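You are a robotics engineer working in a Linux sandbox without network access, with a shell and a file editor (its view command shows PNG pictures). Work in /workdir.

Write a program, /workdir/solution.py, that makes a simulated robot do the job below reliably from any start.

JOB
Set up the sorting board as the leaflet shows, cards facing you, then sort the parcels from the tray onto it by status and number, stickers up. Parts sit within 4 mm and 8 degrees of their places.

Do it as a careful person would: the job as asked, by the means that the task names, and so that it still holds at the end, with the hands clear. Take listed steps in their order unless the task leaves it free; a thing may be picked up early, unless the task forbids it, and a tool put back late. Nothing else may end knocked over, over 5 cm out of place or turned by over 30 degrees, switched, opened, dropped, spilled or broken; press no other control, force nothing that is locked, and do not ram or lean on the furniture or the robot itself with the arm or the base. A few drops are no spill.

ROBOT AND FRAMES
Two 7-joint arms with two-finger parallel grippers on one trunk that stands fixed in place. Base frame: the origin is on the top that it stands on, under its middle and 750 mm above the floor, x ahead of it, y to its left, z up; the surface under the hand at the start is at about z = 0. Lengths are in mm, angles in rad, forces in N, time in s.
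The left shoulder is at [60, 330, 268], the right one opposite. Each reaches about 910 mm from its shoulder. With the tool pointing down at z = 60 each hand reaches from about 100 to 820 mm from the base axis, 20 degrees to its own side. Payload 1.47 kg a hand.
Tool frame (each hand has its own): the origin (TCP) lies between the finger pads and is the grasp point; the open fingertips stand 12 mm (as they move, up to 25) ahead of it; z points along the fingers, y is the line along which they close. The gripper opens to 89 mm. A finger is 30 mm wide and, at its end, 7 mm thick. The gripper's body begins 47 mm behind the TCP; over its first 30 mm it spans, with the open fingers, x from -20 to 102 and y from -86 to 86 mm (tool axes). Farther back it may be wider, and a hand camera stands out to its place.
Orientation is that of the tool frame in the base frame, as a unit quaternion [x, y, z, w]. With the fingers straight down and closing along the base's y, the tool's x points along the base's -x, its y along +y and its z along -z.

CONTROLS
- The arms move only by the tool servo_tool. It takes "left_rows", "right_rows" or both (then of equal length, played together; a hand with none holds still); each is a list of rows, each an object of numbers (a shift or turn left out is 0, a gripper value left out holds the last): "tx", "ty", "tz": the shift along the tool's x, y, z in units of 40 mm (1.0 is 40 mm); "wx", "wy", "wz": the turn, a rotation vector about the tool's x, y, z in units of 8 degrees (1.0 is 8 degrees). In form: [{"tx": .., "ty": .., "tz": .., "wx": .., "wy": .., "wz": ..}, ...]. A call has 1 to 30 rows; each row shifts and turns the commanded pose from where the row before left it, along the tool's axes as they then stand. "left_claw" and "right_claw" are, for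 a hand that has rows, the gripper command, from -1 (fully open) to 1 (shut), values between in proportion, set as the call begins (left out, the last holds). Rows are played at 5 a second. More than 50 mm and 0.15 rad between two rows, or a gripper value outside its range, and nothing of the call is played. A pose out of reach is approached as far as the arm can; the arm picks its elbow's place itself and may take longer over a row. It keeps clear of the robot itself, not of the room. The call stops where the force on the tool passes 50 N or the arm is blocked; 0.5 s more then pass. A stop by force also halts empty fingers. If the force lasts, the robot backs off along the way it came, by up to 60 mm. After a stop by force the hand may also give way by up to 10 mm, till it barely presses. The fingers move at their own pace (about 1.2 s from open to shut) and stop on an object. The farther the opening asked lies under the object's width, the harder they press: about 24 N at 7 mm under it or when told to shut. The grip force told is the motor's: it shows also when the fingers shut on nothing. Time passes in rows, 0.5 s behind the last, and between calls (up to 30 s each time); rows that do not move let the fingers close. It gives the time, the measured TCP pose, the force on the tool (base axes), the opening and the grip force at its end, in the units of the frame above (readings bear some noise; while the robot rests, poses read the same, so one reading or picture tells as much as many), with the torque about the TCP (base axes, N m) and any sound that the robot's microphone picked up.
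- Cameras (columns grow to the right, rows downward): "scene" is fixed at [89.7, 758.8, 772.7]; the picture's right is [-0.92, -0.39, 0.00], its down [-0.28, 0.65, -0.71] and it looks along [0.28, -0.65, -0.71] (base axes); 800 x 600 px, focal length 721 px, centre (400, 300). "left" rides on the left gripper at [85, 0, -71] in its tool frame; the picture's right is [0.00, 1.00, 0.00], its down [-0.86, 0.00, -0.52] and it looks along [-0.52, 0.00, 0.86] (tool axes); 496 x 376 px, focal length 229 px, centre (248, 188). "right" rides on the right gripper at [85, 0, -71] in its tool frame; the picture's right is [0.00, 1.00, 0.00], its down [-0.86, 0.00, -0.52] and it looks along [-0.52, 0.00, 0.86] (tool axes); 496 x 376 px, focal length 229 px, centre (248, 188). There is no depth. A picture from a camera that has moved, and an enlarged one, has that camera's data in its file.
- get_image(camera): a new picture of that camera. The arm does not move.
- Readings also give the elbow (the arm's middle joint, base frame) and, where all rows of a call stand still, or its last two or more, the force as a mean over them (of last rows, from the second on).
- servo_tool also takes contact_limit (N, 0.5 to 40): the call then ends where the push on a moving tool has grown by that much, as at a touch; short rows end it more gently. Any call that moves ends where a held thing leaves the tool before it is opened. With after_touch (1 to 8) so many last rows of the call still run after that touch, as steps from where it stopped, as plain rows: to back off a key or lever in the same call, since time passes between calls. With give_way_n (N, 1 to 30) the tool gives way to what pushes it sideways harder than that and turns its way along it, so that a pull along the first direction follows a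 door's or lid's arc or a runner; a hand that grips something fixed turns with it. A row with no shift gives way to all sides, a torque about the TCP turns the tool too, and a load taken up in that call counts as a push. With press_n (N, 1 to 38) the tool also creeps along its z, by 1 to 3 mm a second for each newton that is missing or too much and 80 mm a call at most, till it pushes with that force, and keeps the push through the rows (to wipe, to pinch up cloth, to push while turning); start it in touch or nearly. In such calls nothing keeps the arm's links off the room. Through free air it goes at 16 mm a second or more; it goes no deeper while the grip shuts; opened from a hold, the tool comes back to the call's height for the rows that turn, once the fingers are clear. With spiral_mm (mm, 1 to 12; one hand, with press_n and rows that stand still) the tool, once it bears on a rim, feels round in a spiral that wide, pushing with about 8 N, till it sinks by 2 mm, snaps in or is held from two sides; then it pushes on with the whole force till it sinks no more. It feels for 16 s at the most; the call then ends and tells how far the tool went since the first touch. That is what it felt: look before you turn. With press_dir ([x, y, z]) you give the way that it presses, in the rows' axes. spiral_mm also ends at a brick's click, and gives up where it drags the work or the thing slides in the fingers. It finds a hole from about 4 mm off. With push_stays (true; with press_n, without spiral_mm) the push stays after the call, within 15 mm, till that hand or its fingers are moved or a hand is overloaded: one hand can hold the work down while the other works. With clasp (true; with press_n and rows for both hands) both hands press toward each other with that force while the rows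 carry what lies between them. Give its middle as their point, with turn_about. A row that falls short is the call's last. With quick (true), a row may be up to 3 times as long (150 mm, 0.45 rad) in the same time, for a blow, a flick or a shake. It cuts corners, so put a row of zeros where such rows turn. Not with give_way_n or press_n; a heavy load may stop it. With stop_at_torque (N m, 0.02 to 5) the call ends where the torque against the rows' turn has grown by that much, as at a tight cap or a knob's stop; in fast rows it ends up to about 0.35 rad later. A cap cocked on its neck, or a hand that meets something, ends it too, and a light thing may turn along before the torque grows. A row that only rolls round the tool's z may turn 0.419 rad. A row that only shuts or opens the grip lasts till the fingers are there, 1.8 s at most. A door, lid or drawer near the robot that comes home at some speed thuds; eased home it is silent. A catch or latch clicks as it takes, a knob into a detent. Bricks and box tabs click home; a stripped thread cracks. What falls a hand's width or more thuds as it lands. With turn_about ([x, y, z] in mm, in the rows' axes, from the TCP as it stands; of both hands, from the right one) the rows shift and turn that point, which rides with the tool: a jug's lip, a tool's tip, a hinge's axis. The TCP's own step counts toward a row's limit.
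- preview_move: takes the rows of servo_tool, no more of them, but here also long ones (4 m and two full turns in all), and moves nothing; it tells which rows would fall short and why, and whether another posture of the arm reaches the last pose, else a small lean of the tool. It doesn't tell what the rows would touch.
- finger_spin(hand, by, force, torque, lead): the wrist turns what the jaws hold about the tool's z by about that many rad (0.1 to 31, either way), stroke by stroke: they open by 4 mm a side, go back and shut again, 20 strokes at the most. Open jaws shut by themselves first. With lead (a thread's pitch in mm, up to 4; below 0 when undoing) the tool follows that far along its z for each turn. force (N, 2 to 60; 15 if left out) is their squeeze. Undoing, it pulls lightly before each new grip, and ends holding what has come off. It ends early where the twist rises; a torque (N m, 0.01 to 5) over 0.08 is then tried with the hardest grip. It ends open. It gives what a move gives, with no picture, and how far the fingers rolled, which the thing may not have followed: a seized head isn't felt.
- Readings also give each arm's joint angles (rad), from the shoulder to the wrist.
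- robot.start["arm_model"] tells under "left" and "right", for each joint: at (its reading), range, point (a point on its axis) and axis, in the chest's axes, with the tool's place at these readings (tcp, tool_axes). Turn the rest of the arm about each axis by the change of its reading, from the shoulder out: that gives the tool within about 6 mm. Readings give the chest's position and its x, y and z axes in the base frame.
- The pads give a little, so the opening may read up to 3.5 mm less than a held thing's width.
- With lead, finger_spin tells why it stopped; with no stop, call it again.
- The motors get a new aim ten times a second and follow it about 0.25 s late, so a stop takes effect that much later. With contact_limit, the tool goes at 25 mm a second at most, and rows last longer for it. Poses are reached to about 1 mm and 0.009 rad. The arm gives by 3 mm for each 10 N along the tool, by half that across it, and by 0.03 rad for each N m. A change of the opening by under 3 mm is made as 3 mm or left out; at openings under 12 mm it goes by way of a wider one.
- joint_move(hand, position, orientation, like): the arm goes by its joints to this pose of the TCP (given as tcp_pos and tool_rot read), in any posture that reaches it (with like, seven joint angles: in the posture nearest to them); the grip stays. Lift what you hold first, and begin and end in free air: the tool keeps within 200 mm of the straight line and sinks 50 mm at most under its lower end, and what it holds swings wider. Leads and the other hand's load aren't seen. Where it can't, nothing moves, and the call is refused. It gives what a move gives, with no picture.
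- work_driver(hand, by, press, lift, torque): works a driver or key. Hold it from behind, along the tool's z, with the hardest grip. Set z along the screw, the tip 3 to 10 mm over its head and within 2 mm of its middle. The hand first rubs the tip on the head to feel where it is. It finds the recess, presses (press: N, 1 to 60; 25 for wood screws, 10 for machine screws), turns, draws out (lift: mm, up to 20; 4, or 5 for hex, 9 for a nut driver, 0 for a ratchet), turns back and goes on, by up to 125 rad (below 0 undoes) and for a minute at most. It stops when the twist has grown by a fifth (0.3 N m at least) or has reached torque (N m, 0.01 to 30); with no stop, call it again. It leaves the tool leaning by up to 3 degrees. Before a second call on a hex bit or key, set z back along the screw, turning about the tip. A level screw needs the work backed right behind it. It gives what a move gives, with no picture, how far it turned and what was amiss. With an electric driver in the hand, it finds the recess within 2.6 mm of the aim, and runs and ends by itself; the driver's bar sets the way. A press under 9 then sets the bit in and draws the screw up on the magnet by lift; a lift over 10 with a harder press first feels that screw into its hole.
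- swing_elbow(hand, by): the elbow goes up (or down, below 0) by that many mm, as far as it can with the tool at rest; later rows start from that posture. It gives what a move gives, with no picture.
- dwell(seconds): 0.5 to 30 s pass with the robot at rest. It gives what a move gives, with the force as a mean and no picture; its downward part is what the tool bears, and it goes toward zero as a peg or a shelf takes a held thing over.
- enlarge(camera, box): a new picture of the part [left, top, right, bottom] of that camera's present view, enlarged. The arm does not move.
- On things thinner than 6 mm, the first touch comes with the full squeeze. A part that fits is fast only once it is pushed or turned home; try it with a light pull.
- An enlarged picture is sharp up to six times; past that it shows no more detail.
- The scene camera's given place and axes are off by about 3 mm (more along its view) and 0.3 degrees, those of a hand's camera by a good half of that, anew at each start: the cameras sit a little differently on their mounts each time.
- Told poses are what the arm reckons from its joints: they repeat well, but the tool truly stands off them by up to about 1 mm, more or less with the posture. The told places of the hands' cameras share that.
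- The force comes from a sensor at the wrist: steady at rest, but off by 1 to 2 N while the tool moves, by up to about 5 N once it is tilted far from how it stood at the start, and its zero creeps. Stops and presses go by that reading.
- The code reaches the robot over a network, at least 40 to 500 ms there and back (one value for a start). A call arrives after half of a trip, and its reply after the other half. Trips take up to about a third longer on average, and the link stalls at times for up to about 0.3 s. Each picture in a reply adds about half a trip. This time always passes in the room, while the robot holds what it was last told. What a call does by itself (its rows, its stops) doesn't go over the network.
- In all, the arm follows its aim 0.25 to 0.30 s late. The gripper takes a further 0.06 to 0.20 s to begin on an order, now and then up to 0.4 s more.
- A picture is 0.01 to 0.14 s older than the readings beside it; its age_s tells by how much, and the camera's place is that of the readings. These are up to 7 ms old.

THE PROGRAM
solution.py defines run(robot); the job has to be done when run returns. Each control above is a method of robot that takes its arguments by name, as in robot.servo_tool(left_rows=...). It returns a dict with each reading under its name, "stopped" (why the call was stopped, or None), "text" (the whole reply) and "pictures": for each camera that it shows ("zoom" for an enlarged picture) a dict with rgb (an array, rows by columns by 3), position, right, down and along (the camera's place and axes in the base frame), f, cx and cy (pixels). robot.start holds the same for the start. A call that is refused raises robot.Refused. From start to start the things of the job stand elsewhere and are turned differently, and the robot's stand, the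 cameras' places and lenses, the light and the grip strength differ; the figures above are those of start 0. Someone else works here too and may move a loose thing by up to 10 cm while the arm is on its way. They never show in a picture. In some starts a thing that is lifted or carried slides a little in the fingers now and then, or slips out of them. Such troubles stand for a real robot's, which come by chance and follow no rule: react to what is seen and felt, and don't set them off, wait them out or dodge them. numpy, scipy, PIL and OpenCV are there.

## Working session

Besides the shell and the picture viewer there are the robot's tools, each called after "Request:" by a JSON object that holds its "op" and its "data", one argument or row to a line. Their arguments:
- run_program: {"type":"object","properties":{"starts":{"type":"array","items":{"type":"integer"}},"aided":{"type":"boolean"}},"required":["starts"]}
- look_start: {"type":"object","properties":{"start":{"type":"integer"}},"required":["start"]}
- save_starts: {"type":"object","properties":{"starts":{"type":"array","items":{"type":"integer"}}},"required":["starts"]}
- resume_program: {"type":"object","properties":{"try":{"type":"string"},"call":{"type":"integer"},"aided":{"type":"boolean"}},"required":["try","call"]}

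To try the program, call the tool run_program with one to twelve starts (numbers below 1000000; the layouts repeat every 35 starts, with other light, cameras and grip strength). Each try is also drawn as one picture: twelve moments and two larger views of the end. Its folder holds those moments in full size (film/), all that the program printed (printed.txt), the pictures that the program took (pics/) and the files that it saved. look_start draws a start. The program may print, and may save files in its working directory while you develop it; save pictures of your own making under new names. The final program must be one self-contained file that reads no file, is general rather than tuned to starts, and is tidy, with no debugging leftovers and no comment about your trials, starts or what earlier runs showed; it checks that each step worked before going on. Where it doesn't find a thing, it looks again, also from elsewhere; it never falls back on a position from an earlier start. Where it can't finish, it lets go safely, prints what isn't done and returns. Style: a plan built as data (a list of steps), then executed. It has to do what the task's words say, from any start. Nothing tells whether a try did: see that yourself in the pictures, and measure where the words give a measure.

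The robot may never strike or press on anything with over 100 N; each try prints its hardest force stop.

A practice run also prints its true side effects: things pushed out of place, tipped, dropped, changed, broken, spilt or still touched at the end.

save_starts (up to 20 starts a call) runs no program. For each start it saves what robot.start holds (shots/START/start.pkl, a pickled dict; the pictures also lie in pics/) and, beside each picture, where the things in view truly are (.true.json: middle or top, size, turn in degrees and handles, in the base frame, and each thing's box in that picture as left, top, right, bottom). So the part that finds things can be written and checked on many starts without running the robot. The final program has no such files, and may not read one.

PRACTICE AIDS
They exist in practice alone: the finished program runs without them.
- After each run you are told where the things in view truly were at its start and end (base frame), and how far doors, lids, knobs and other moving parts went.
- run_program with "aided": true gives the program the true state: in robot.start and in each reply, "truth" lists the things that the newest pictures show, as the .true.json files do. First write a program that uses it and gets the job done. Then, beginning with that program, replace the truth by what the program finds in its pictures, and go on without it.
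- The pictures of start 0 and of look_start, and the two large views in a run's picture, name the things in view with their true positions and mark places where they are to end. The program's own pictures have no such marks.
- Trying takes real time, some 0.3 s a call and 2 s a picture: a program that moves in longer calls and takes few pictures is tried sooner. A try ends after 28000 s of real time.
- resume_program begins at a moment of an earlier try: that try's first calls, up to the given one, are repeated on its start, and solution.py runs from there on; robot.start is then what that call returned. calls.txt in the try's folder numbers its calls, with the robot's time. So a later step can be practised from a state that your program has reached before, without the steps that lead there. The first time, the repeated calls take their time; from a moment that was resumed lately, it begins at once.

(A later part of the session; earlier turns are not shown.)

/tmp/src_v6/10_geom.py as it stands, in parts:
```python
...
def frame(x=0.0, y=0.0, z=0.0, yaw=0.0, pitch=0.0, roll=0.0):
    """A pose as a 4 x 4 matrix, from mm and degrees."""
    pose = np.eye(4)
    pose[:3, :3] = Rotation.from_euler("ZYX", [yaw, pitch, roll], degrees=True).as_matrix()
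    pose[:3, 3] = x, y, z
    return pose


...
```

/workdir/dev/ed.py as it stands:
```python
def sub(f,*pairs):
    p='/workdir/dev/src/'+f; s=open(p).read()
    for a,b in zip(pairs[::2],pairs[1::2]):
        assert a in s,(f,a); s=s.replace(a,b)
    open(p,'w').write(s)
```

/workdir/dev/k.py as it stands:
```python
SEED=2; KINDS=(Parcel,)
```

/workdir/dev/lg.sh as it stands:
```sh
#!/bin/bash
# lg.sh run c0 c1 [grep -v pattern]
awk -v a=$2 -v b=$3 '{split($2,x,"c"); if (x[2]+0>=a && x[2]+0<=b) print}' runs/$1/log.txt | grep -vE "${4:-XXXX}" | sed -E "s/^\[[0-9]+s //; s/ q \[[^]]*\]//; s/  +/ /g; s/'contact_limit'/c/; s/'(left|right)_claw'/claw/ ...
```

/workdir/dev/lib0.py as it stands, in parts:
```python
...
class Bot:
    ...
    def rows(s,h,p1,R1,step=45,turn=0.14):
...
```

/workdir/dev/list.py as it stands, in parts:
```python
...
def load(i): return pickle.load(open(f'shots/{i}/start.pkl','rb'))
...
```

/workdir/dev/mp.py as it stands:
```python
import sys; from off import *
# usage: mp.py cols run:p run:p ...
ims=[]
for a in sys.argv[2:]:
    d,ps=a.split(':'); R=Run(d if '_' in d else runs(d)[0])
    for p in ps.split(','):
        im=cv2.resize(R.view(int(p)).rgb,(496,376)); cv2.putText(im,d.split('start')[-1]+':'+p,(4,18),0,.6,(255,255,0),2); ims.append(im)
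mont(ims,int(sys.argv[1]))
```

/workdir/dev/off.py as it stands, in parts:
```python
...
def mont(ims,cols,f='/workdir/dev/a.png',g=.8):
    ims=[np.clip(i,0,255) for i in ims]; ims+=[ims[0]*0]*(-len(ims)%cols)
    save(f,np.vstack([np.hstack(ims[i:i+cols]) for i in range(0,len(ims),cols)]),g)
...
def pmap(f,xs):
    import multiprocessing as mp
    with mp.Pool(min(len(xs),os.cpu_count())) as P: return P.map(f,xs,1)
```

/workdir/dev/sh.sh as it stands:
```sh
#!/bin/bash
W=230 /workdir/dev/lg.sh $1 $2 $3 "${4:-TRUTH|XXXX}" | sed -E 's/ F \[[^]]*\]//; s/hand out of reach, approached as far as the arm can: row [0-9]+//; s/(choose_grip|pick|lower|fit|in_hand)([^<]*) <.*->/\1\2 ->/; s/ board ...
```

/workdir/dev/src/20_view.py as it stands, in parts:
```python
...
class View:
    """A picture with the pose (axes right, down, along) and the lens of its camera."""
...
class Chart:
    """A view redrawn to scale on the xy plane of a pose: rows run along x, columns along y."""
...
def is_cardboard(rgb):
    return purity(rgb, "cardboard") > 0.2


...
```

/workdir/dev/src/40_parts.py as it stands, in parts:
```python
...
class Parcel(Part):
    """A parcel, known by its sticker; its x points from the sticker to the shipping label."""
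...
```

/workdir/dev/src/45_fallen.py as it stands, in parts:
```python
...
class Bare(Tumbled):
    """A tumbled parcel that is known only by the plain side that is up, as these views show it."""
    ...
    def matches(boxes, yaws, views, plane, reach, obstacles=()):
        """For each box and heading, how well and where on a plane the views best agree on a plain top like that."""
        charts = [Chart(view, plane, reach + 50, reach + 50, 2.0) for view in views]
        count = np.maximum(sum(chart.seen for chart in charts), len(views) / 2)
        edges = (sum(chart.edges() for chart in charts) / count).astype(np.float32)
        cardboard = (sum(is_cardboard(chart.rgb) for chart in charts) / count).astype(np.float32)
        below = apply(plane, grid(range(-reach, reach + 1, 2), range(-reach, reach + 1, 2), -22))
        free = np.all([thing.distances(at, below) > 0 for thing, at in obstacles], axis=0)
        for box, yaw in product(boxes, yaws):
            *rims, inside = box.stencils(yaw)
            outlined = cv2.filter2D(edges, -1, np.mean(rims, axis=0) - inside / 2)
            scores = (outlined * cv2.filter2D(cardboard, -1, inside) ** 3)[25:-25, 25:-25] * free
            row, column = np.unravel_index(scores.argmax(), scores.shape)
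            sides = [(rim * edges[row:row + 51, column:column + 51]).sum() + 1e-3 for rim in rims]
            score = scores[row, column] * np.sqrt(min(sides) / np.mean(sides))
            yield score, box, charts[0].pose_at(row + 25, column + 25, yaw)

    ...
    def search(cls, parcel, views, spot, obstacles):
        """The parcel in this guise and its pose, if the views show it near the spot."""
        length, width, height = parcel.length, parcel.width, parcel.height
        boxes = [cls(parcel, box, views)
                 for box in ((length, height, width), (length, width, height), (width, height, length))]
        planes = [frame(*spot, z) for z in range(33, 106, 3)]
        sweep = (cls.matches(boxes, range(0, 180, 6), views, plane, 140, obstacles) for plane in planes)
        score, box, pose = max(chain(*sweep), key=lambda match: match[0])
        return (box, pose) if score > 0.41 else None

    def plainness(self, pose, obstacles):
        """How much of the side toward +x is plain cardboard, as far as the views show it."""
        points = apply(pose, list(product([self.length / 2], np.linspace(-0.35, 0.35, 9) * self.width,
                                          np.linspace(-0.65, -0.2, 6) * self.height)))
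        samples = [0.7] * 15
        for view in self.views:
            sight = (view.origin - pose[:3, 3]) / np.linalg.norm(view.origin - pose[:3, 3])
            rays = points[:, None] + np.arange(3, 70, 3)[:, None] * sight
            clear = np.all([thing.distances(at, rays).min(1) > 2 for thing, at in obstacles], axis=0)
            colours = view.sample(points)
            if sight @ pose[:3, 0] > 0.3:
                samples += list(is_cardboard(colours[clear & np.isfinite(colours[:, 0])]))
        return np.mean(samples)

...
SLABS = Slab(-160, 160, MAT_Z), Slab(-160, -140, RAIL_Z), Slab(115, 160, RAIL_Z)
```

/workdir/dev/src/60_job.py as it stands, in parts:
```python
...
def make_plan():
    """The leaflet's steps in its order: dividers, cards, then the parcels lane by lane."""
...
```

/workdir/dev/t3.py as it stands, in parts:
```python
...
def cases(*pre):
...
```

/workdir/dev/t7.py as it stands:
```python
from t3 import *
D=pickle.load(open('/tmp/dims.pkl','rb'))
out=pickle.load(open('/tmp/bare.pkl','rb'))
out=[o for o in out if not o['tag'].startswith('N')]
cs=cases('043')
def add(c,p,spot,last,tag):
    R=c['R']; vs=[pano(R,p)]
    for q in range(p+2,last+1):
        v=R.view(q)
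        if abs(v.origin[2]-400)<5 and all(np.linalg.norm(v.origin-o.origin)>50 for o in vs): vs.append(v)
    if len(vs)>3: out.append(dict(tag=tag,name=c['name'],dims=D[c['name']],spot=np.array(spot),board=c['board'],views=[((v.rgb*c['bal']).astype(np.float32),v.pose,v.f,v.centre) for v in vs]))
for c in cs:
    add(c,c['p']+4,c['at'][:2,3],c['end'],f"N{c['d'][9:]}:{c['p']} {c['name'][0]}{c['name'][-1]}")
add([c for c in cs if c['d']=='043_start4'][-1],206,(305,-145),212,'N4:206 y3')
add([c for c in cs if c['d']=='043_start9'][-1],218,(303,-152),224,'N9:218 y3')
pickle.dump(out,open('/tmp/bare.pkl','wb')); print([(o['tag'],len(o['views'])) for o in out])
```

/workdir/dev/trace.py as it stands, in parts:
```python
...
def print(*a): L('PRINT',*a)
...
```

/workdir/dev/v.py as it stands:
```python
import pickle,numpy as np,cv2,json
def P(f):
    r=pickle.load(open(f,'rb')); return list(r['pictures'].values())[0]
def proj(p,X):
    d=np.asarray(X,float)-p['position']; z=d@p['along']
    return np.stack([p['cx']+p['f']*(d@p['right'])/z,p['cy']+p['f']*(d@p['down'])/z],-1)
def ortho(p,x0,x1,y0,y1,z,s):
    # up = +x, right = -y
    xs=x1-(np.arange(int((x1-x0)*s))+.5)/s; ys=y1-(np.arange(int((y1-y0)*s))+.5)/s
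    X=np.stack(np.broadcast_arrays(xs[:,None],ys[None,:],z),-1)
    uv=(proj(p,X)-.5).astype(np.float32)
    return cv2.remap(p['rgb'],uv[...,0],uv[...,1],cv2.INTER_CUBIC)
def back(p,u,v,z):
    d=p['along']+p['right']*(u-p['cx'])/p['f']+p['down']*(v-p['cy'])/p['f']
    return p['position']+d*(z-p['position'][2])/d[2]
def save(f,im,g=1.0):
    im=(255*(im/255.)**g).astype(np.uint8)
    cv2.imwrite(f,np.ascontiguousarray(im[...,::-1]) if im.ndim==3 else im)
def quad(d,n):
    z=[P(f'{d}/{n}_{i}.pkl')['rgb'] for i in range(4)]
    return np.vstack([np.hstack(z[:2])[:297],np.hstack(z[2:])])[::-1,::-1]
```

Request:
{"op": "run_program", "data": {
  "starts": [4,9,13,6],
  "aided": true
}}

```text
start 4: the program ran to its end; ended at 1636 s after 860 calls; force stops 0; side effects: none; picture: runs/044_start4/film.png
truly, at the start (base frame, mm): sorting board middle [360.0, 11.0, 16.0], turned -90.0 degrees; short divider middle [325.0, -265.0, 31.0], turned -89.0 degrees; short divider middle [326.0, -299.0, 31.0], turned -89.0 degrees; short divider middle [326.0, -333.0, 31.0], turned -89.0 degrees; short divider middle [327.0, -367.0, 31.0], turned -89.0 degrees; short divider middle [328.0, -401.0, 31.0], turned -89.0 degrees; lane card middle [532.0, -373.0, 43.0], turned -89.0 degrees; lane card middle [492.0, -286.0, 43.0], turned -89.0 degrees; lane card middle [530.0, -285.0, 43.0], turned -89.0 degrees; lane card middle [494.0, -374.0, 43.0], turned -89.0 degrees; small parcel middle [461.0, 293.0, 25.0], turned -91.0 degrees; small parcel middle [249.0, 449.0, 22.0], turned -86.0 degrees; small parcel middle [249.0, 293.0, 28.0], turned -91.0 degrees; small parcel middle [461.0, 371.0, 25.0], turned -94.0 degrees; small parcel middle [461.0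, 527.0, 21.0], turned -93.0 degrees; small parcel middle [355.0, 449.0, 27.0], turned -88.0 degrees
truly, at the end (base frame, mm): sorting board middle [360.0, 11.0, 16.0], turned -90.0 degrees; short divider middle [346.0, 211.0, 37.0], turned -90.0 degrees; short divider middle [346.0, 111.0, 37.0], turned -90.0 degrees; short divider middle [347.0, 11.0, 37.0], turned -90.0 degrees; short divider middle [348.0, -89.0, 37.0], turned -90.0 degrees; short divider middle [348.0, -189.0, 37.0], turned -90.0 degrees; lane card middle [531.0, -370.0, 43.0], turned -89.0 degrees; lane card middle [493.0, -283.0, 43.0], turned -89.0 degrees; lane card middle [531.0, -282.0, 43.0], turned -89.0 degrees; lane card middle [493.0, -370.0, 43.0], turned -89.0 degrees; small parcel middle [431.0, 161.0, 35.0], turned -90.0 degrees; small parcel middle [348.0, 159.0, 32.0], turned -90.0 degrees; small parcel middle [304.0, -151.0, 39.0], turned -167.0 degrees; small parcel middle [461.0, 371.0, 25.0], turned -94.0 degrees; small parcel middle [461.0, 527.0, 21.0], turned -93.0 degrees; small parcel middle [355.0, 449.0, 27.0], turned -88.0 degrees

start 9: the program ran to its end; ended at 1761 s after 1202 calls; force stops 0; side effects: none; picture: runs/044_start9/film.png
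truly, at the start (base frame, mm): sorting board middle [360.0, 0.0, 16.0], turned -90.0 degrees; short divider middle [346.0, -277.0, 31.0], turned -88.0 degrees; short divider middle [348.0, -311.0, 31.0], turned -88.0 degrees; short divider middle [349.0, -345.0, 31.0], turned -88.0 degrees; short divider middle [350.0, -379.0, 31.0], turned -88.0 degrees; short divider middle [352.0, -413.0, 31.0], turned -88.0 degrees; lane card middle [555.0, -381.0, 43.0], turned -88.0 degrees; lane card middle [514.0, -295.0, 43.0], turned -88.0 degrees; lane card middle [552.0, -293.0, 43.0], turned -88.0 degrees; lane card middle [518.0, -383.0, 43.0], turned -88.0 degrees; small parcel middle [461.0, 293.0, 25.0], turned -91.0 degrees; small parcel middle [249.0, 449.0, 22.0], turned -86.0 degrees; small parcel middle [249.0, 293.0, 28.0], turned -91.0 degrees; small parcel middle [461.0, 371.0, 25.0], turned -94.0 degrees; small parcel middle [461.0, 527.0, 21.0], turned -93.0 degrees; small parcel middle [355.0, 449.0, 27.0], turned -88.0 degrees
truly, at the end (base frame, mm): sorting board middle [360.0, 0.0, 16.0], turned -90.0 degrees; short divider middle [348.0, 199.0, 37.0], turned -90.0 degrees; short divider middle [348.0, 100.0, 37.0], turned -90.0 degrees; short divider middle [347.0, 0.0, 37.0], turned -90.0 degrees; short divider middle [347.0, -99.0, 37.0], turned -90.0 degrees; short divider middle [345.0, -199.0, 37.0], turned -90.0 degrees; lane card middle [555.0, -381.0, 43.0], turned -88.0 degrees; lane card middle [514.0, -295.0, 43.0], turned -88.0 degrees; lane card middle [552.0, -293.0, 43.0], turned -88.0 degrees; lane card middle [517.0, -382.0, 43.0], turned -88.0 degrees; small parcel middle [434.0, 150.0, 35.0], turned -90.0 degrees; small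 parcel middle [362.0, 157.0, 32.0], turned -90.0 degrees; small parcel middle [261.0, 151.0, 38.0], turned -90.0 degrees; small parcel middle [431.0, 49.0, 35.0], turned -90.0 degrees; small parcel middle [349.0, 50.0, 31.0], turned -90.0 degrees; small parcel middle [265.0, 50.0, 37.0], turned -91.0 degrees

start 13: the program ran to its end; ended at 2048 s after 1336 calls; force stops 0; side effects: none; picture: runs/044_start13/film.png
truly, at the start (base frame, mm): sorting board middle [321.0, 57.0, 16.0], turned -90.0 degrees; short divider middle [308.0, -207.0, 31.0], turned -87.0 degrees; short divider middle [310.0, -241.0, 31.0], turned -87.0 degrees; short divider middle [311.0, -275.0, 31.0], turned -87.0 degrees; short divider middle [313.0, -309.0, 31.0], turned -87.0 degrees; short divider middle [315.0, -343.0, 31.0], turned -87.0 degrees; lane card middle [518.0, -309.0, 43.0], turned -87.0 degrees; lane card middle [476.0, -223.0, 43.0], turned -87.0 degrees; lane card middle [514.0, -222.0, 43.0], turned -87.0 degrees; lane card middle [480.0, -311.0, 43.0], turned -87.0 degrees; small parcel middle [461.0, 343.0, 25.0], turned -91.0 degrees; small parcel middle [249.0, 499.0, 22.0], turned -86.0 degrees; small parcel middle [249.0, 343.0, 28.0], turned -91.0 degrees; small parcel middle [461.0, 421.0, 25.0], turned -94.0 degrees; small parcel middle [461.0, 577.0, 21.0], turned -93.0 degrees; small parcel middle [355.0, 499.0, 27.0], turned -88.0 degrees
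truly, at the end (base frame, mm): sorting board middle [321.0, 57.0, 16.0], turned -90.0 degrees; short divider middle [309.0, 257.0, 37.0], turned -90.0 degrees; short divider middle [309.0, 156.0, 37.0], turned -90.0 degrees; short divider middle [309.0, 57.0, 37.0], turned -91.0 degrees; short divider middle [308.0, -44.0, 37.0], turned -91.0 degrees; short divider middle [307.0, -143.0, 37.0], turned -90.0 degrees; lane card middle [518.0, -309.0, 43.0], turned -87.0 degrees; lane card middle [476.0, -223.0, 43.0], turned -87.0 degrees; lane card middle [514.0, -221.0, 43.0], turned -87.0 degrees; lane card middle [480.0, -311.0, 43.0], turned -87.0 degrees; small parcel middle [394.0, 105.0, 35.0], turned -88.0 degrees; small parcel middle [311.0, 105.0, 31.0], turned -90.0 degrees; small parcel middle [225.0, 105.0, 37.0], turned -89.0 degrees; small parcel middle [392.0, 6.0, 34.0], turned -91.0 degrees; small parcel middle [309.0, 6.0, 30.0], turned -90.0 degrees; small parcel middle [225.0, 8.0, 36.0], turned -88.0 degrees

start 6: the program ran to its end; ended at 1090 s after 697 calls; force stops 0; side effects: none; picture: runs/044_start6/film.png
truly, at the start (base frame, mm): sorting board middle [310.0, 28.0, 16.0], turned 1.0 degrees; short divider middle [329.0, -276.0, 31.0], turned -85.0 degrees; short divider middle [332.0, -310.0, 31.0], turned -85.0 degrees; short divider middle [334.0, -344.0, 31.0], turned -85.0 degrees; short divider middle [337.0, -377.0, 31.0], turned -85.0 degrees; short divider middle [340.0, -411.0, 31.0], turned -85.0 degrees; lane card middle [542.0, -371.0, 43.0], turned -85.0 degrees; lane card middle [497.0, -287.0, 43.0], turned -85.0 degrees; lane card middle [535.0, -284.0, 43.0], turned -85.0 degrees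; lane card middle [504.0, -374.0, 43.0], turned -85.0 degrees; small parcel middle [461.0, 293.0, 25.0], turned -91.0 degrees; small parcel middle [249.0, 449.0, 22.0], turned -86.0 degrees; small parcel middle [249.0, 293.0, 28.0], turned -91.0 degrees; small parcel middle [656.0, 406.0, 21.0], turned -22.0 degrees; small parcel middle [461.0, 527.0, 21.0], turned -93.0 degrees; small parcel middle [355.0, 449.0, 27.0], turned -88.0 degrees
truly, at the end (base frame, mm): sorting board middle [310.0, 28.0, 16.0], turned 1.0 degrees; short divider middle [110.0, 12.0, 37.0], turned 0.0 degrees; short divider middle [210.0, 15.0, 37.0], turned 1.0 degrees; short divider middle [310.0, 15.0, 37.0], turned 1.0 degrees; short divider middle [410.0, 16.0, 37.0], turned 1.0 degrees; short divider middle [510.0, 17.0, 37.0], turned 1.0 degrees; lane card middle [542.0, -371.0, 43.0], turned -86.0 degrees; lane card middle [497.0, -286.0, 43.0], turned -86.0 degrees; lane card middle [535.0, -283.0, 43.0], turned -86.0 degrees; lane card middle [504.0, -374.0, 43.0], turned -86.0 degrees; small parcel middle [159.0, 97.0, 35.0], turned 1.0 degrees; small parcel middle [160.0, 13.0, 32.0], turned 0.0 degrees; small parcel middle [162.0, -67.0, 38.0], turned 0.0 degrees; small parcel middle [259.0, 100.0, 35.0], turned 1.0 degrees; small parcel middle [260.0, 15.0, 31.0], turned 1.0 degrees; small parcel middle [269.0, 286.0, 44.0], turned -84.0 degrees
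```

```bash
cd /workdir; python3 dev/dr.py 044; for s in 4 9 6; do grep -E "PRINT| find |DROP|TRUTH small" runs/044_start$s/log.txt | grep -v skip | awk '/TRUTH/{t=$0;next}{if(t)print t; t="";print}' | tail -24 | cut -c1-160; echo; done
```

```text
== 044_start13 
c199 p65 y1 359 221 39 -171 90 | S b
c298 p109 y2 255 388 65 -91 19 | S b
c380 p139 y3 206 212 47 180 95 | S b m
c517 p203 b1 353 126 40 -147 90 | S b
c609 p240 b2 415 435 43 -90 47 | S b
c687 p268 b3 324 506 30 116 90 | S b m
c802 p310 g1 311 206 32 -92 0 | S b
c879 p338 g2 311 206 32 -92 0 | S b
c959 p368 g3 226 208 38 -91 0 | S b S b S b m
c1198 p479 r1 395 205 35 -90 0 |
c1247 p496 r2 395 205 35 -90 0 | S b
== 044_start4 
c219 p72 y1 427 265 39 90 108 | S b S b S m S b S m S b
c508 p190 y2 265 344 68 -87 4 |
c557 p207 y3 236 311 29 95 90 | S b S m t S m t S b S b S m t S b FAIL
== 044_start6 
c211 p68 y1 423 211 25 1 90 | S b
c307 p109 y2 246 394 67 -121 0 |
c358 p126 y3 219 228 36 -90 67 | S b
c455 p166 b1 266 55 35 4 0 | m t
c536 p193 b2 356 246 40 -34 36 | S b
c614 p221 b3 269 286 44 -84 90 | UNSEEN FAIL
== 044_start9 
c199 p65 y1 405 172 39 -170 90 | S b m t
c326 p115 y2 254 426 31 -88 90 | S b
c430 p163 y3 227 296 28 90 180 | S b S b
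c592 p242 b1 424 227 37 -90 5 | m S b
c697 p280 b2 308 75 38 -143 90 | S b
c804 p328 b3 284 235 37 -90 36 | S b
c882 p356 g1 375 -43 34 -88 0 |
c932 p373 g2 344 428 20 -97 0 |
c981 p390 g3 249 371 26 -86 0 | S b
c1063 p420 r1 461 449 23 -91 0 |
c1111 p437 r2 355 293 20 -87 0 | m S b
[1042s c557 p207] DROP yellow parcel 3
[1043s c558 p207] PRINT yellow parcel 3: dropped on purpose
[1077s c596 p236]    find  yellow parcel 3 -> (tumbled yellow parcel 3, <236.4 310.4 51.0 6.0 0.0 0.0>)
[1133s c612 p240]    TRUTH small parcel 305.0 -132.0 38.0 91.0 180 49.0 67.0 48.0
[1137s c614 p240] PRINT yellow parcel 3: it had fallen over
[1167s c635 p251]    find  yellow parcel 3 -> (tumbled yellow parcel 3, <315.2 -132.5 60.0 90.0 0.0 0.0>)
[1216s c654 p256]    TRUTH small parcel 310.0 -132.0 38.0 91.0 180 49.0 67.0 48.0
[1222s c657 p256] PRINT yellow parcel 3: the fingers met something
[1247s c677 p267]    find  yellow parcel 3 -> (tumbled yellow parcel 3, <321.2 -130.5 60.0 90.0 0.0 0.0>)
[1296s c696 p272]    TRUTH small parcel 316.0 -132.0 38.0 91.0 180 49.0 67.0 48.0
[1301s c699 p272] PRINT yellow parcel 3: the fingers met something
[1327s c720 p284]    find  yellow parcel 3 -> (tumbled yellow parcel 3, <317.2 -130.5 63.0 0.0 0.0 0.0>)
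[1378s c737 p288]    TRUTH small parcel 304.0 -149.0 39.0 -167.0 90 49.0 67.0 48.0
[1381s c739 p288] PRINT yellow parcel 3: it had fallen over
[1409s c759 p299]    find  yellow parcel 3 -> (tumbled yellow parcel 3, <303.8 -148.6 60.0 0.0 0.0 0.0>)
[1464s c776 p303]    TRUTH small parcel 306.0 -149.0 38.0 89.0 180 49.0 67.0 48.0
[1467s c778 p303] PRINT yellow parcel 3: it had fallen over
[1497s c798 p314]    find  yellow parcel 3 -> (tumbled yellow parcel 3, <315.2 -148.0 60.0 90.0 0.0 0.0>)
[1546s c817 p319]    TRUTH small parcel 311.0 -149.0 38.0 89.0 180 49.0 67.0 48.0
[1551s c820 p319] PRINT yellow parcel 3: the fingers met something
[1578s c841 p331]    find  yellow parcel 3 -> (tumbled yellow parcel 3, <311.2 -148.0 60.0 0.0 0.0 0.0>)
[1632s c858 p335]    TRUTH small parcel 304.0 -151.0 39.0 -167.0 90 49.0 67.0 48.0
[1636s c860 p335] PRINT yellow parcel 3: it had fallen over
[1636s c860 p335] PRINT FAILED yellow parcel 3

[1374s c944 p380]    find  green parcel 2 -> (green parcel 2, <342.6 427.5 34.3 -10.1 -0.1 0.0>)
[1404s c960 p383]    TRUTH small parcel 348.0 -51.0 30.0 -91.0 0 50.0 76.0 33.0
[1415s c971 p389]    find  green parcel 3 -> (green parcel 3, <247.9 369.5 45.8 -0.6 0.1 -0.0>)
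[1432s c981 p390] DROP green parcel 3
[1433s c982 p390] PRINT green parcel 3: dropped on purpose
[1445s c995 p399]    find  green parcel 3 -> (tumbled green parcel 3, <233.7 291.0 52.2 -18.6 -1.2 -17.0>)
[1485s c1014 p403] PRINT green parcel 3: it had fallen over
[1497s c1025 p410]    find  green parcel 3 -> (green parcel 3, <302.6 -150.0 57.4 -2.8 0.0 0.0>)
[1524s c1041 p413]    TRUTH small parcel 263.0 -49.0 36.0 -90.0 0 53.0 69.0 45.0
[1537s c1053 p419]    find  red parcel 1 -> (red parcel 1, <459.9 449.8 39.8 1.3 0.0 0.0>)
[1559s c1063 p420] DROP red parcel 1
[1560s c1064 p420] PRINT red parcel 1: dropped on purpose
[1569s c1075 p427]    find  red parcel 1 -> (red parcel 1, <393.6 -17.3 94.5 2.7 -0.1 0.4>)
[1604s c1101 p436]    find  red parcel 2 -> (red parcel 2, <356.4 291.7 32.8 -0.0 0.0 0.0>)
[1622s c1111 p437]    TRUTH small parcel 349.0 149.0 32.0 -90.0 0 53.0 74.0 36.0
[1622s c1111 p437] DROP red parcel 2
[1623s c1112 p437] PRINT red parcel 2: dropped on purpose
[1633s c1123 p444]    find  red parcel 2 -> (red parcel 2, <333.3 132.8 79.0 -3.6 -0.0 0.1>)
[1656s c1135 p447]    TRUTH small parcel 434.0 150.0 35.0 -90.0 0 50.0 70.0 43.0
[1660s c1138 p447] PRINT red parcel 2: the red parcel 2 lay where it couldn't be gripped
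[1669s c1149 p454]    find  red parcel 2 -> (tumbled red parcel 2, <347.8 141.8 79.4 -3.3 -0.3 -0.1>)
[1705s c1167 p458] PRINT red parcel 2: it had fallen over
[1721s c1179 p465]    find  red parcel 2 -> (red parcel 2, <304.3 -151.2 44.2 178.5 -0.0 -0.1>)
[1759s c1202 p471] PRINT Done

[722s c445 p165]    find  blue parcel 1 -> (blue parcel 1, <658.3 404.8 38.4 64.3 0.1 -0.0>)
[747s c455 p166]    TRUTH small parcel 266.0 55.0 35.0 4.0 0 52.0 71.0 41.0
[747s c455 p166] DROP blue parcel 1
[748s c456 p166] PRINT blue parcel 1: dropped on purpose
[760s c467 p173]    find  blue parcel 1 -> (blue parcel 1, <267.3 53.4 52.1 90.6 0.1 0.0>)
[793s c484 p176]    TRUTH small parcel 261.0 54.0 35.0 4.0 0 52.0 71.0 41.0
[796s c486 p176] PRINT blue parcel 1: the fingers met something
[807s c497 p183]    find  blue parcel 1 -> (blue parcel 1, <261.4 52.5 51.1 90.8 0.1 0.1>)
[838s c514 p186]    TRUTH small parcel 259.0 100.0 35.0 1.0 0 52.0 71.0 41.0
[853s c526 p192]    find  blue parcel 2 -> (blue parcel 2, <459.6 525.9 35.2 -4.4 0.0 0.0>)
[874s c536 p193]    TRUTH small parcel 356.0 246.0 40.0 -34.0 36 48.0 75.0 34.0
[874s c536 p193] DROP blue parcel 2
[875s c537 p193] PRINT blue parcel 2: dropped on purpose
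[886s c548 p200]    find  blue parcel 2 -> (tumbled blue parcel 2, <357.4 233.6 50.3 41.9 -25.1 27.2>)
[920s c564 p204]    TRUTH small parcel 461.0 -26.0 31.0 4.0 0 48.0 75.0 34.0
[922s c566 p204] PRINT blue parcel 2: it had fallen over
[932s c577 p211]    find  blue parcel 2 -> (blue parcel 2, <462.7 -26.8 45.7 91.8 -0.0 0.0>)
[962s c593 p214]    TRUTH small parcel 260.0 15.0 31.0 1.0 0 48.0 75.0 34.0
[974s c604 p220]    find  blue parcel 3 -> (blue parcel 3, <356.2 446.9 46.5 -0.4 -0.1 0.0>)
[993s c614 p221]    TRUTH small parcel 269.0 286.0 44.0 -84.0 90 51.0 68.0 46.0
[993s c614 p221] DROP blue parcel 3
[994s c615 p221] PRINT blue parcel 3: dropped on purpose
[1089s c697 p279] PRINT blue parcel 3: no blue parcel 3 is to be seen
[1089s c697 p279] PRINT FAILED blue parcel 3
```

```bash
cd /workdir/dev; python3 mp.py 4 044_start4:294,295,297,298 044_start6:225,226,227,228; W=150 ./sh.sh 044_start4 759 764
```

```text
awk: fatal: cannot open file `runs/044_start4/log.txt' for reading: No such file or directory
```

View /workdir/dev/a.png

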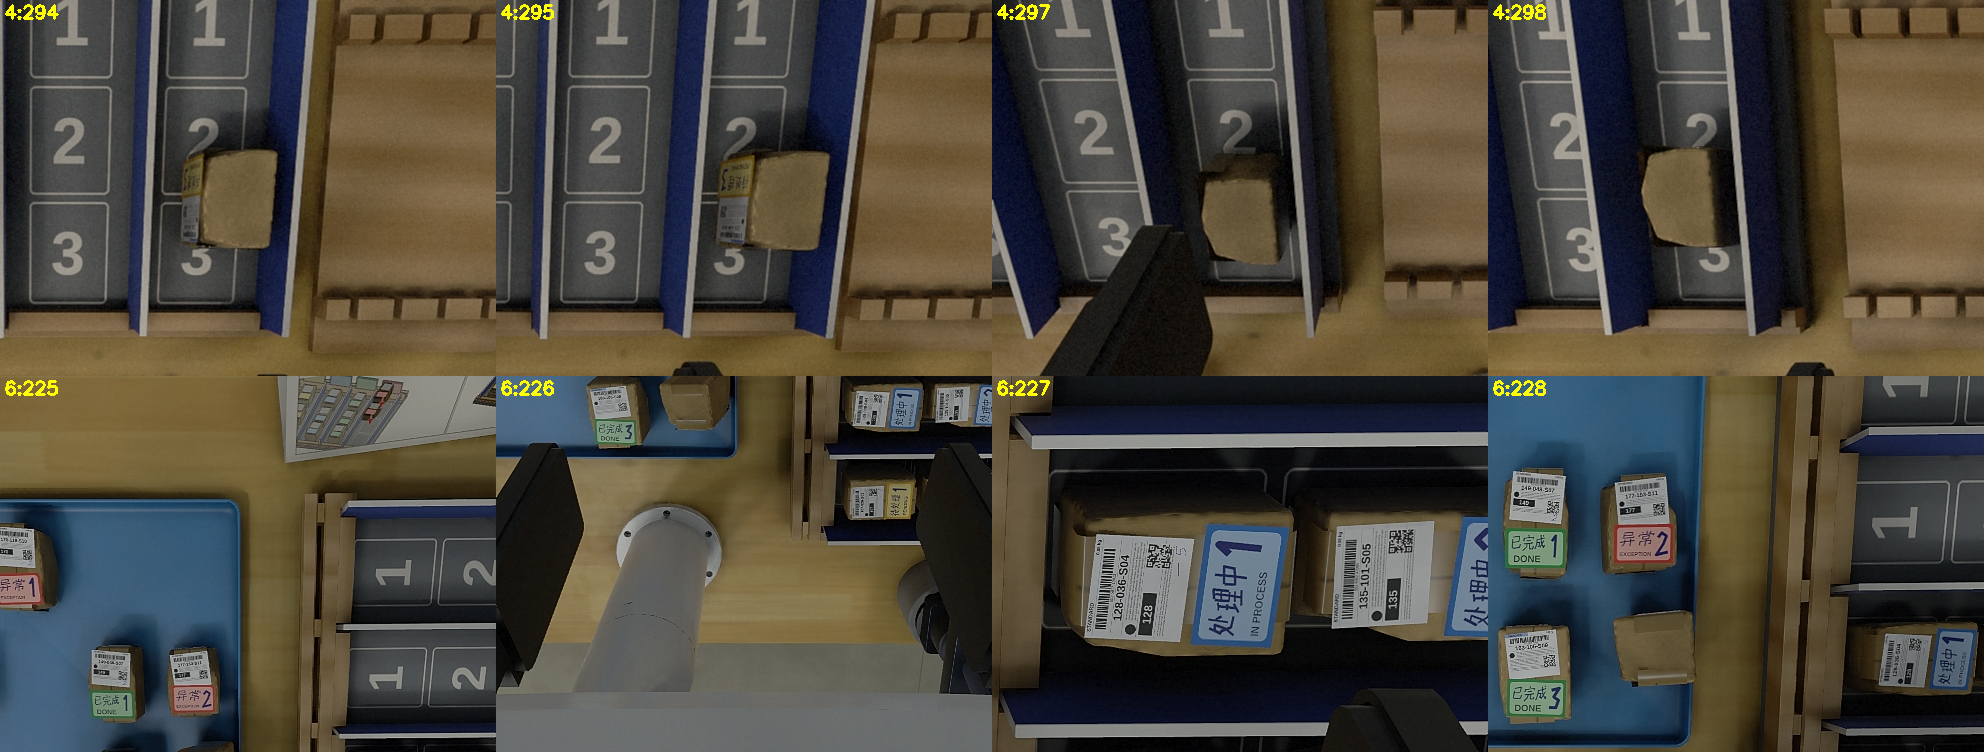

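```bash
cd /workdir/dev; python3 - <<'E'
from ed import sub
sub('45_fallen.py','''                samples += list(is_cardboard(colours[clear & np.isfinite(colours[:, 0])]))''','''                samples += list(is_cardboard(colours[clear & (colours.max(-1) > 28)]))''',
'''cardboard = (sum(is_cardboard(chart.rgb) for chart in charts) / count).astype(np.float32)''','''cardboard = np.minimum(1.3 * sum(is_cardboard(chart.rgb) for chart in charts) / count, 1).astype(np.float32)''')
s=open('t7.py').read()
s=s.replace("cases('043')","cases('043','044')").replace("pickle.dump","add([c for c in cs if c['d']=='044_start4'][-1],292,(305,-145),299,'N4:292 y3')\npickle.dump")
open('t7.py','w').write(s)
E
python3 t7.py >/dev/null;  OMP_NUM_THREADS=1 python3 t6.py N
```

```text
N1:136 y3 7 14 0.72 67x49 z48 | 0.31 67x49 z78 | [0, 4, 22, 5]
N1:247 b2 7 15 0.64 49x35 z78 | 0.42 49x35 z36 | [24, 24, 24, 0]
N1:351 r1 7 13 0.86 73x39 z60 | 0.41 49x39 z75 | [24, 0, 24, 24]
N4:72 y1 7 13 0.81 70x44 z60 | 0.36 70x44 z75 | [24, 22, 24, 0]
N4:111 y2 7 13 0.81 74x37 z66 | 0.39 53x37 z39 | [24, 15, 24, 0]
N4:166 y3 7 13 0.81 67x49 z51 | 0.30 49x49 z93 | [24, 4, 24, 0]
N9:65 y1 7 13 0.83 70x44 z60 | 0.41 50x44 z84 | [24, 11, 24, 0]
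N9:116 y2 7 14 0.73 74x37 z54 | 0.29 53x37 z96 | [24, 0, 24, 13]
N9:168 y3 7 14 0.76 67x49 z48 | 0.27 67x49 z84 | [18, 0, 15, 4]
N13:65 y1 7 13 0.83 70x44 z60 | 0.36 70x50 z75 | [24, 21, 24, 0]
N13:203 b1 7 12 0.81 71x41 z63 | 0.49 53x41 z48 | [24, 24, 24, 0]
N13:139 y3 7 13 0.69 67x49 z72 | 0.35 67x49 z33 | [9, 21, 24, 0]
N13:268 b3 7 14 0.80 68x47 z51 | 0.24 68x47 z33 | [24, 0, 24, 15]
N13:368 g3 9 14 0.71 69x46 z66 | 0.41 54x46 z39 | [24, 0, 24, 24]
N13:496 r2 7 12 0.79 66x32 z63 | 0.35 53x32 z93 | [24, 24, 24, 0]
N4:72 y1 7 13 0.62 70x44 z57 | 0.38 70x44 z78 | [24, 0, 24, 24]
N4:207 y3 7 14 0.78 67x49 z51 | 0.28 49x49 z90 | [24, 0, 19, 9]
N6:68 y1 7 14 0.78 70x44 z45 | 0.38 70x44 z33 | [24, 20, 24, 0]
N6:221 b3 7 14 0.49 52x47 z75 | 0.40 52x47 z33 | [0, 22, 24, 24]
N9:65 y1 7 14 0.84 70x44 z60 | 0.40 50x44 z87 | [24, 0, 24, 6]
N9:115 y2 7 14 0.73 74x37 z54 | 0.29 53x37 z87 | [24, 0, 24, 11]
N9:163 y3 7 14 0.58 67x49 z48 | 0.30 67x49 z84 | [24, 0, 18, 12]
N9:280 b2 8 15 0.82 75x35 z60 | 0.39 49x35 z39 | [24, 24, 24, 0]
N4:206 y3 6 15 0.63 67x49 z63 | 0.35 49x49 z87 | [24, 10, 18, 0]
N9:218 y3 6 15 0.61 67x49 z63 | 0.31 49x49 z102 | [24, 10, 18, 0]
N4:292 y3 7 14 0.78 67x49 z60 | 0.33 49x49 z96 | [24, 7, 24, 0]
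```

View /workdir/dev/a.png

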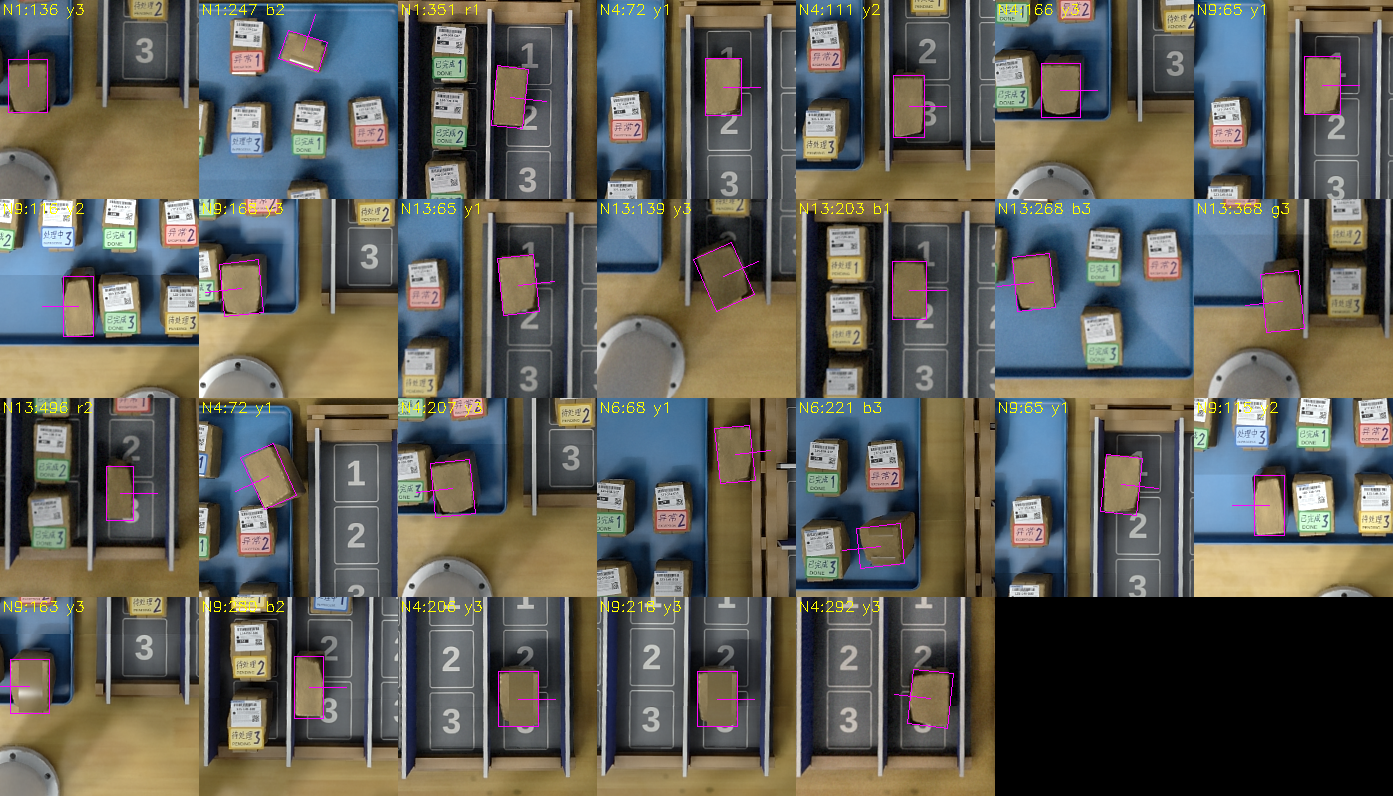

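```bash
cd /workdir/dev; cat > t9.py <<'E'
from off import *
O=[o for o in pickle.load(open('/tmp/bare.pkl','rb')) if re.search(sys.argv[1],o['tag'])]
def one(o):
    views=[View(*v) for v in o['views']]; P=Parcel(o['name'].split()[0],int(o['name'][-1])); P.length,P.width,P.height=o['dims']
    obs=[(s,o['board']@s.place) for s in SLABS]+[(s.part,o['board']@s.place@s.part.at_rest) for s in make_plan()[:5]]
    b,pose=Bare.search(P,views,o['spot'],obs)
    cw=Bare(P,(b.width,b.length,b.height),views); rows=[]
    for part,yaw in zip((b,cw)*2,range(0,360,90)):
        at=pose@frame(yaw=yaw); pl=at@frame(part.length/2,0,-part.height/2,pitch=90); row=[]
        for v in views[:7]:
            s=(v.origin-at[:3,3]); s/=np.linalg.norm(s)
            row.append(Chart(v,pl,25,38,1.0).rgb*(s@at[:3,0]>0.3))
        row+=[row[0]*0]*(7-len(row)); rows.append(np.hstack(row)); print(o['tag'],yaw,round(part.plainness(at,obs),2))
    return np.vstack(rows)
mont(pmap(one,O),2)
E
OMP_NUM_THREADS=1 python3 t9.py 'N4:292|N4:207|N9:168|N13:368'
```

```text
N13:368 g3 0 0.77
N13:368 g3 90 0.15
N13:368 g3 180 0.7
N13:368 g3 270 0.7
N4:207 y3 0 0.81
N4:207 y3 90 0.69
N4:207 y3 180 0.7
N4:207 y3 270 0.86
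N9:168 y3 0 0.75
N9:168 y3 90 0.87
N9:168 y3 180 0.7
N9:168 y3 270 0.84
N4:292 y3 0 0.7
N4:292 y3 90 0.7
N4:292 y3 180 0.7
N4:292 y3 270 0.55
```

View /workdir/dev/a.png

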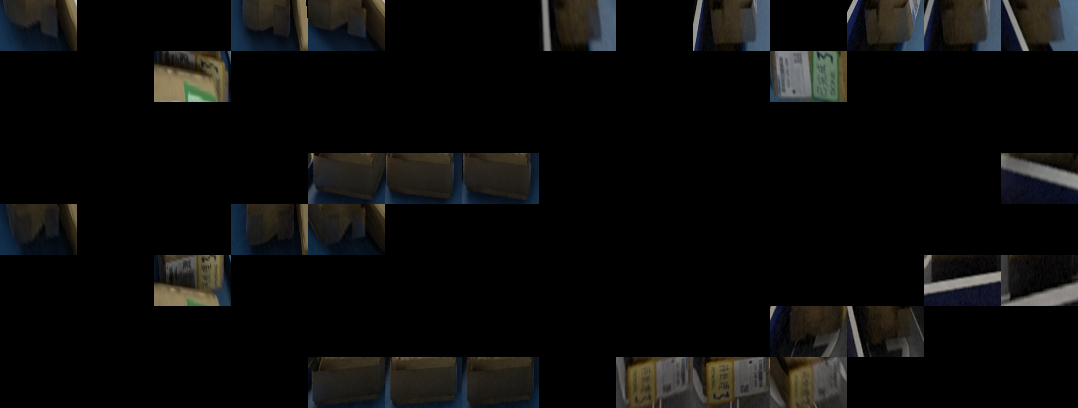

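```bash
cd /workdir/dev; python3 - <<'E'
from ed import sub
sub('45_fallen.py','if score > 0.41 else','if score > 0.45 else')
E
echo 'SEED=3; KINDS=(Divider,Card)' > k.py; cd ..; dev/mk.sh dev/trace.py dev/drop.py dev/k.py
```

```text
1663 solution.py
```

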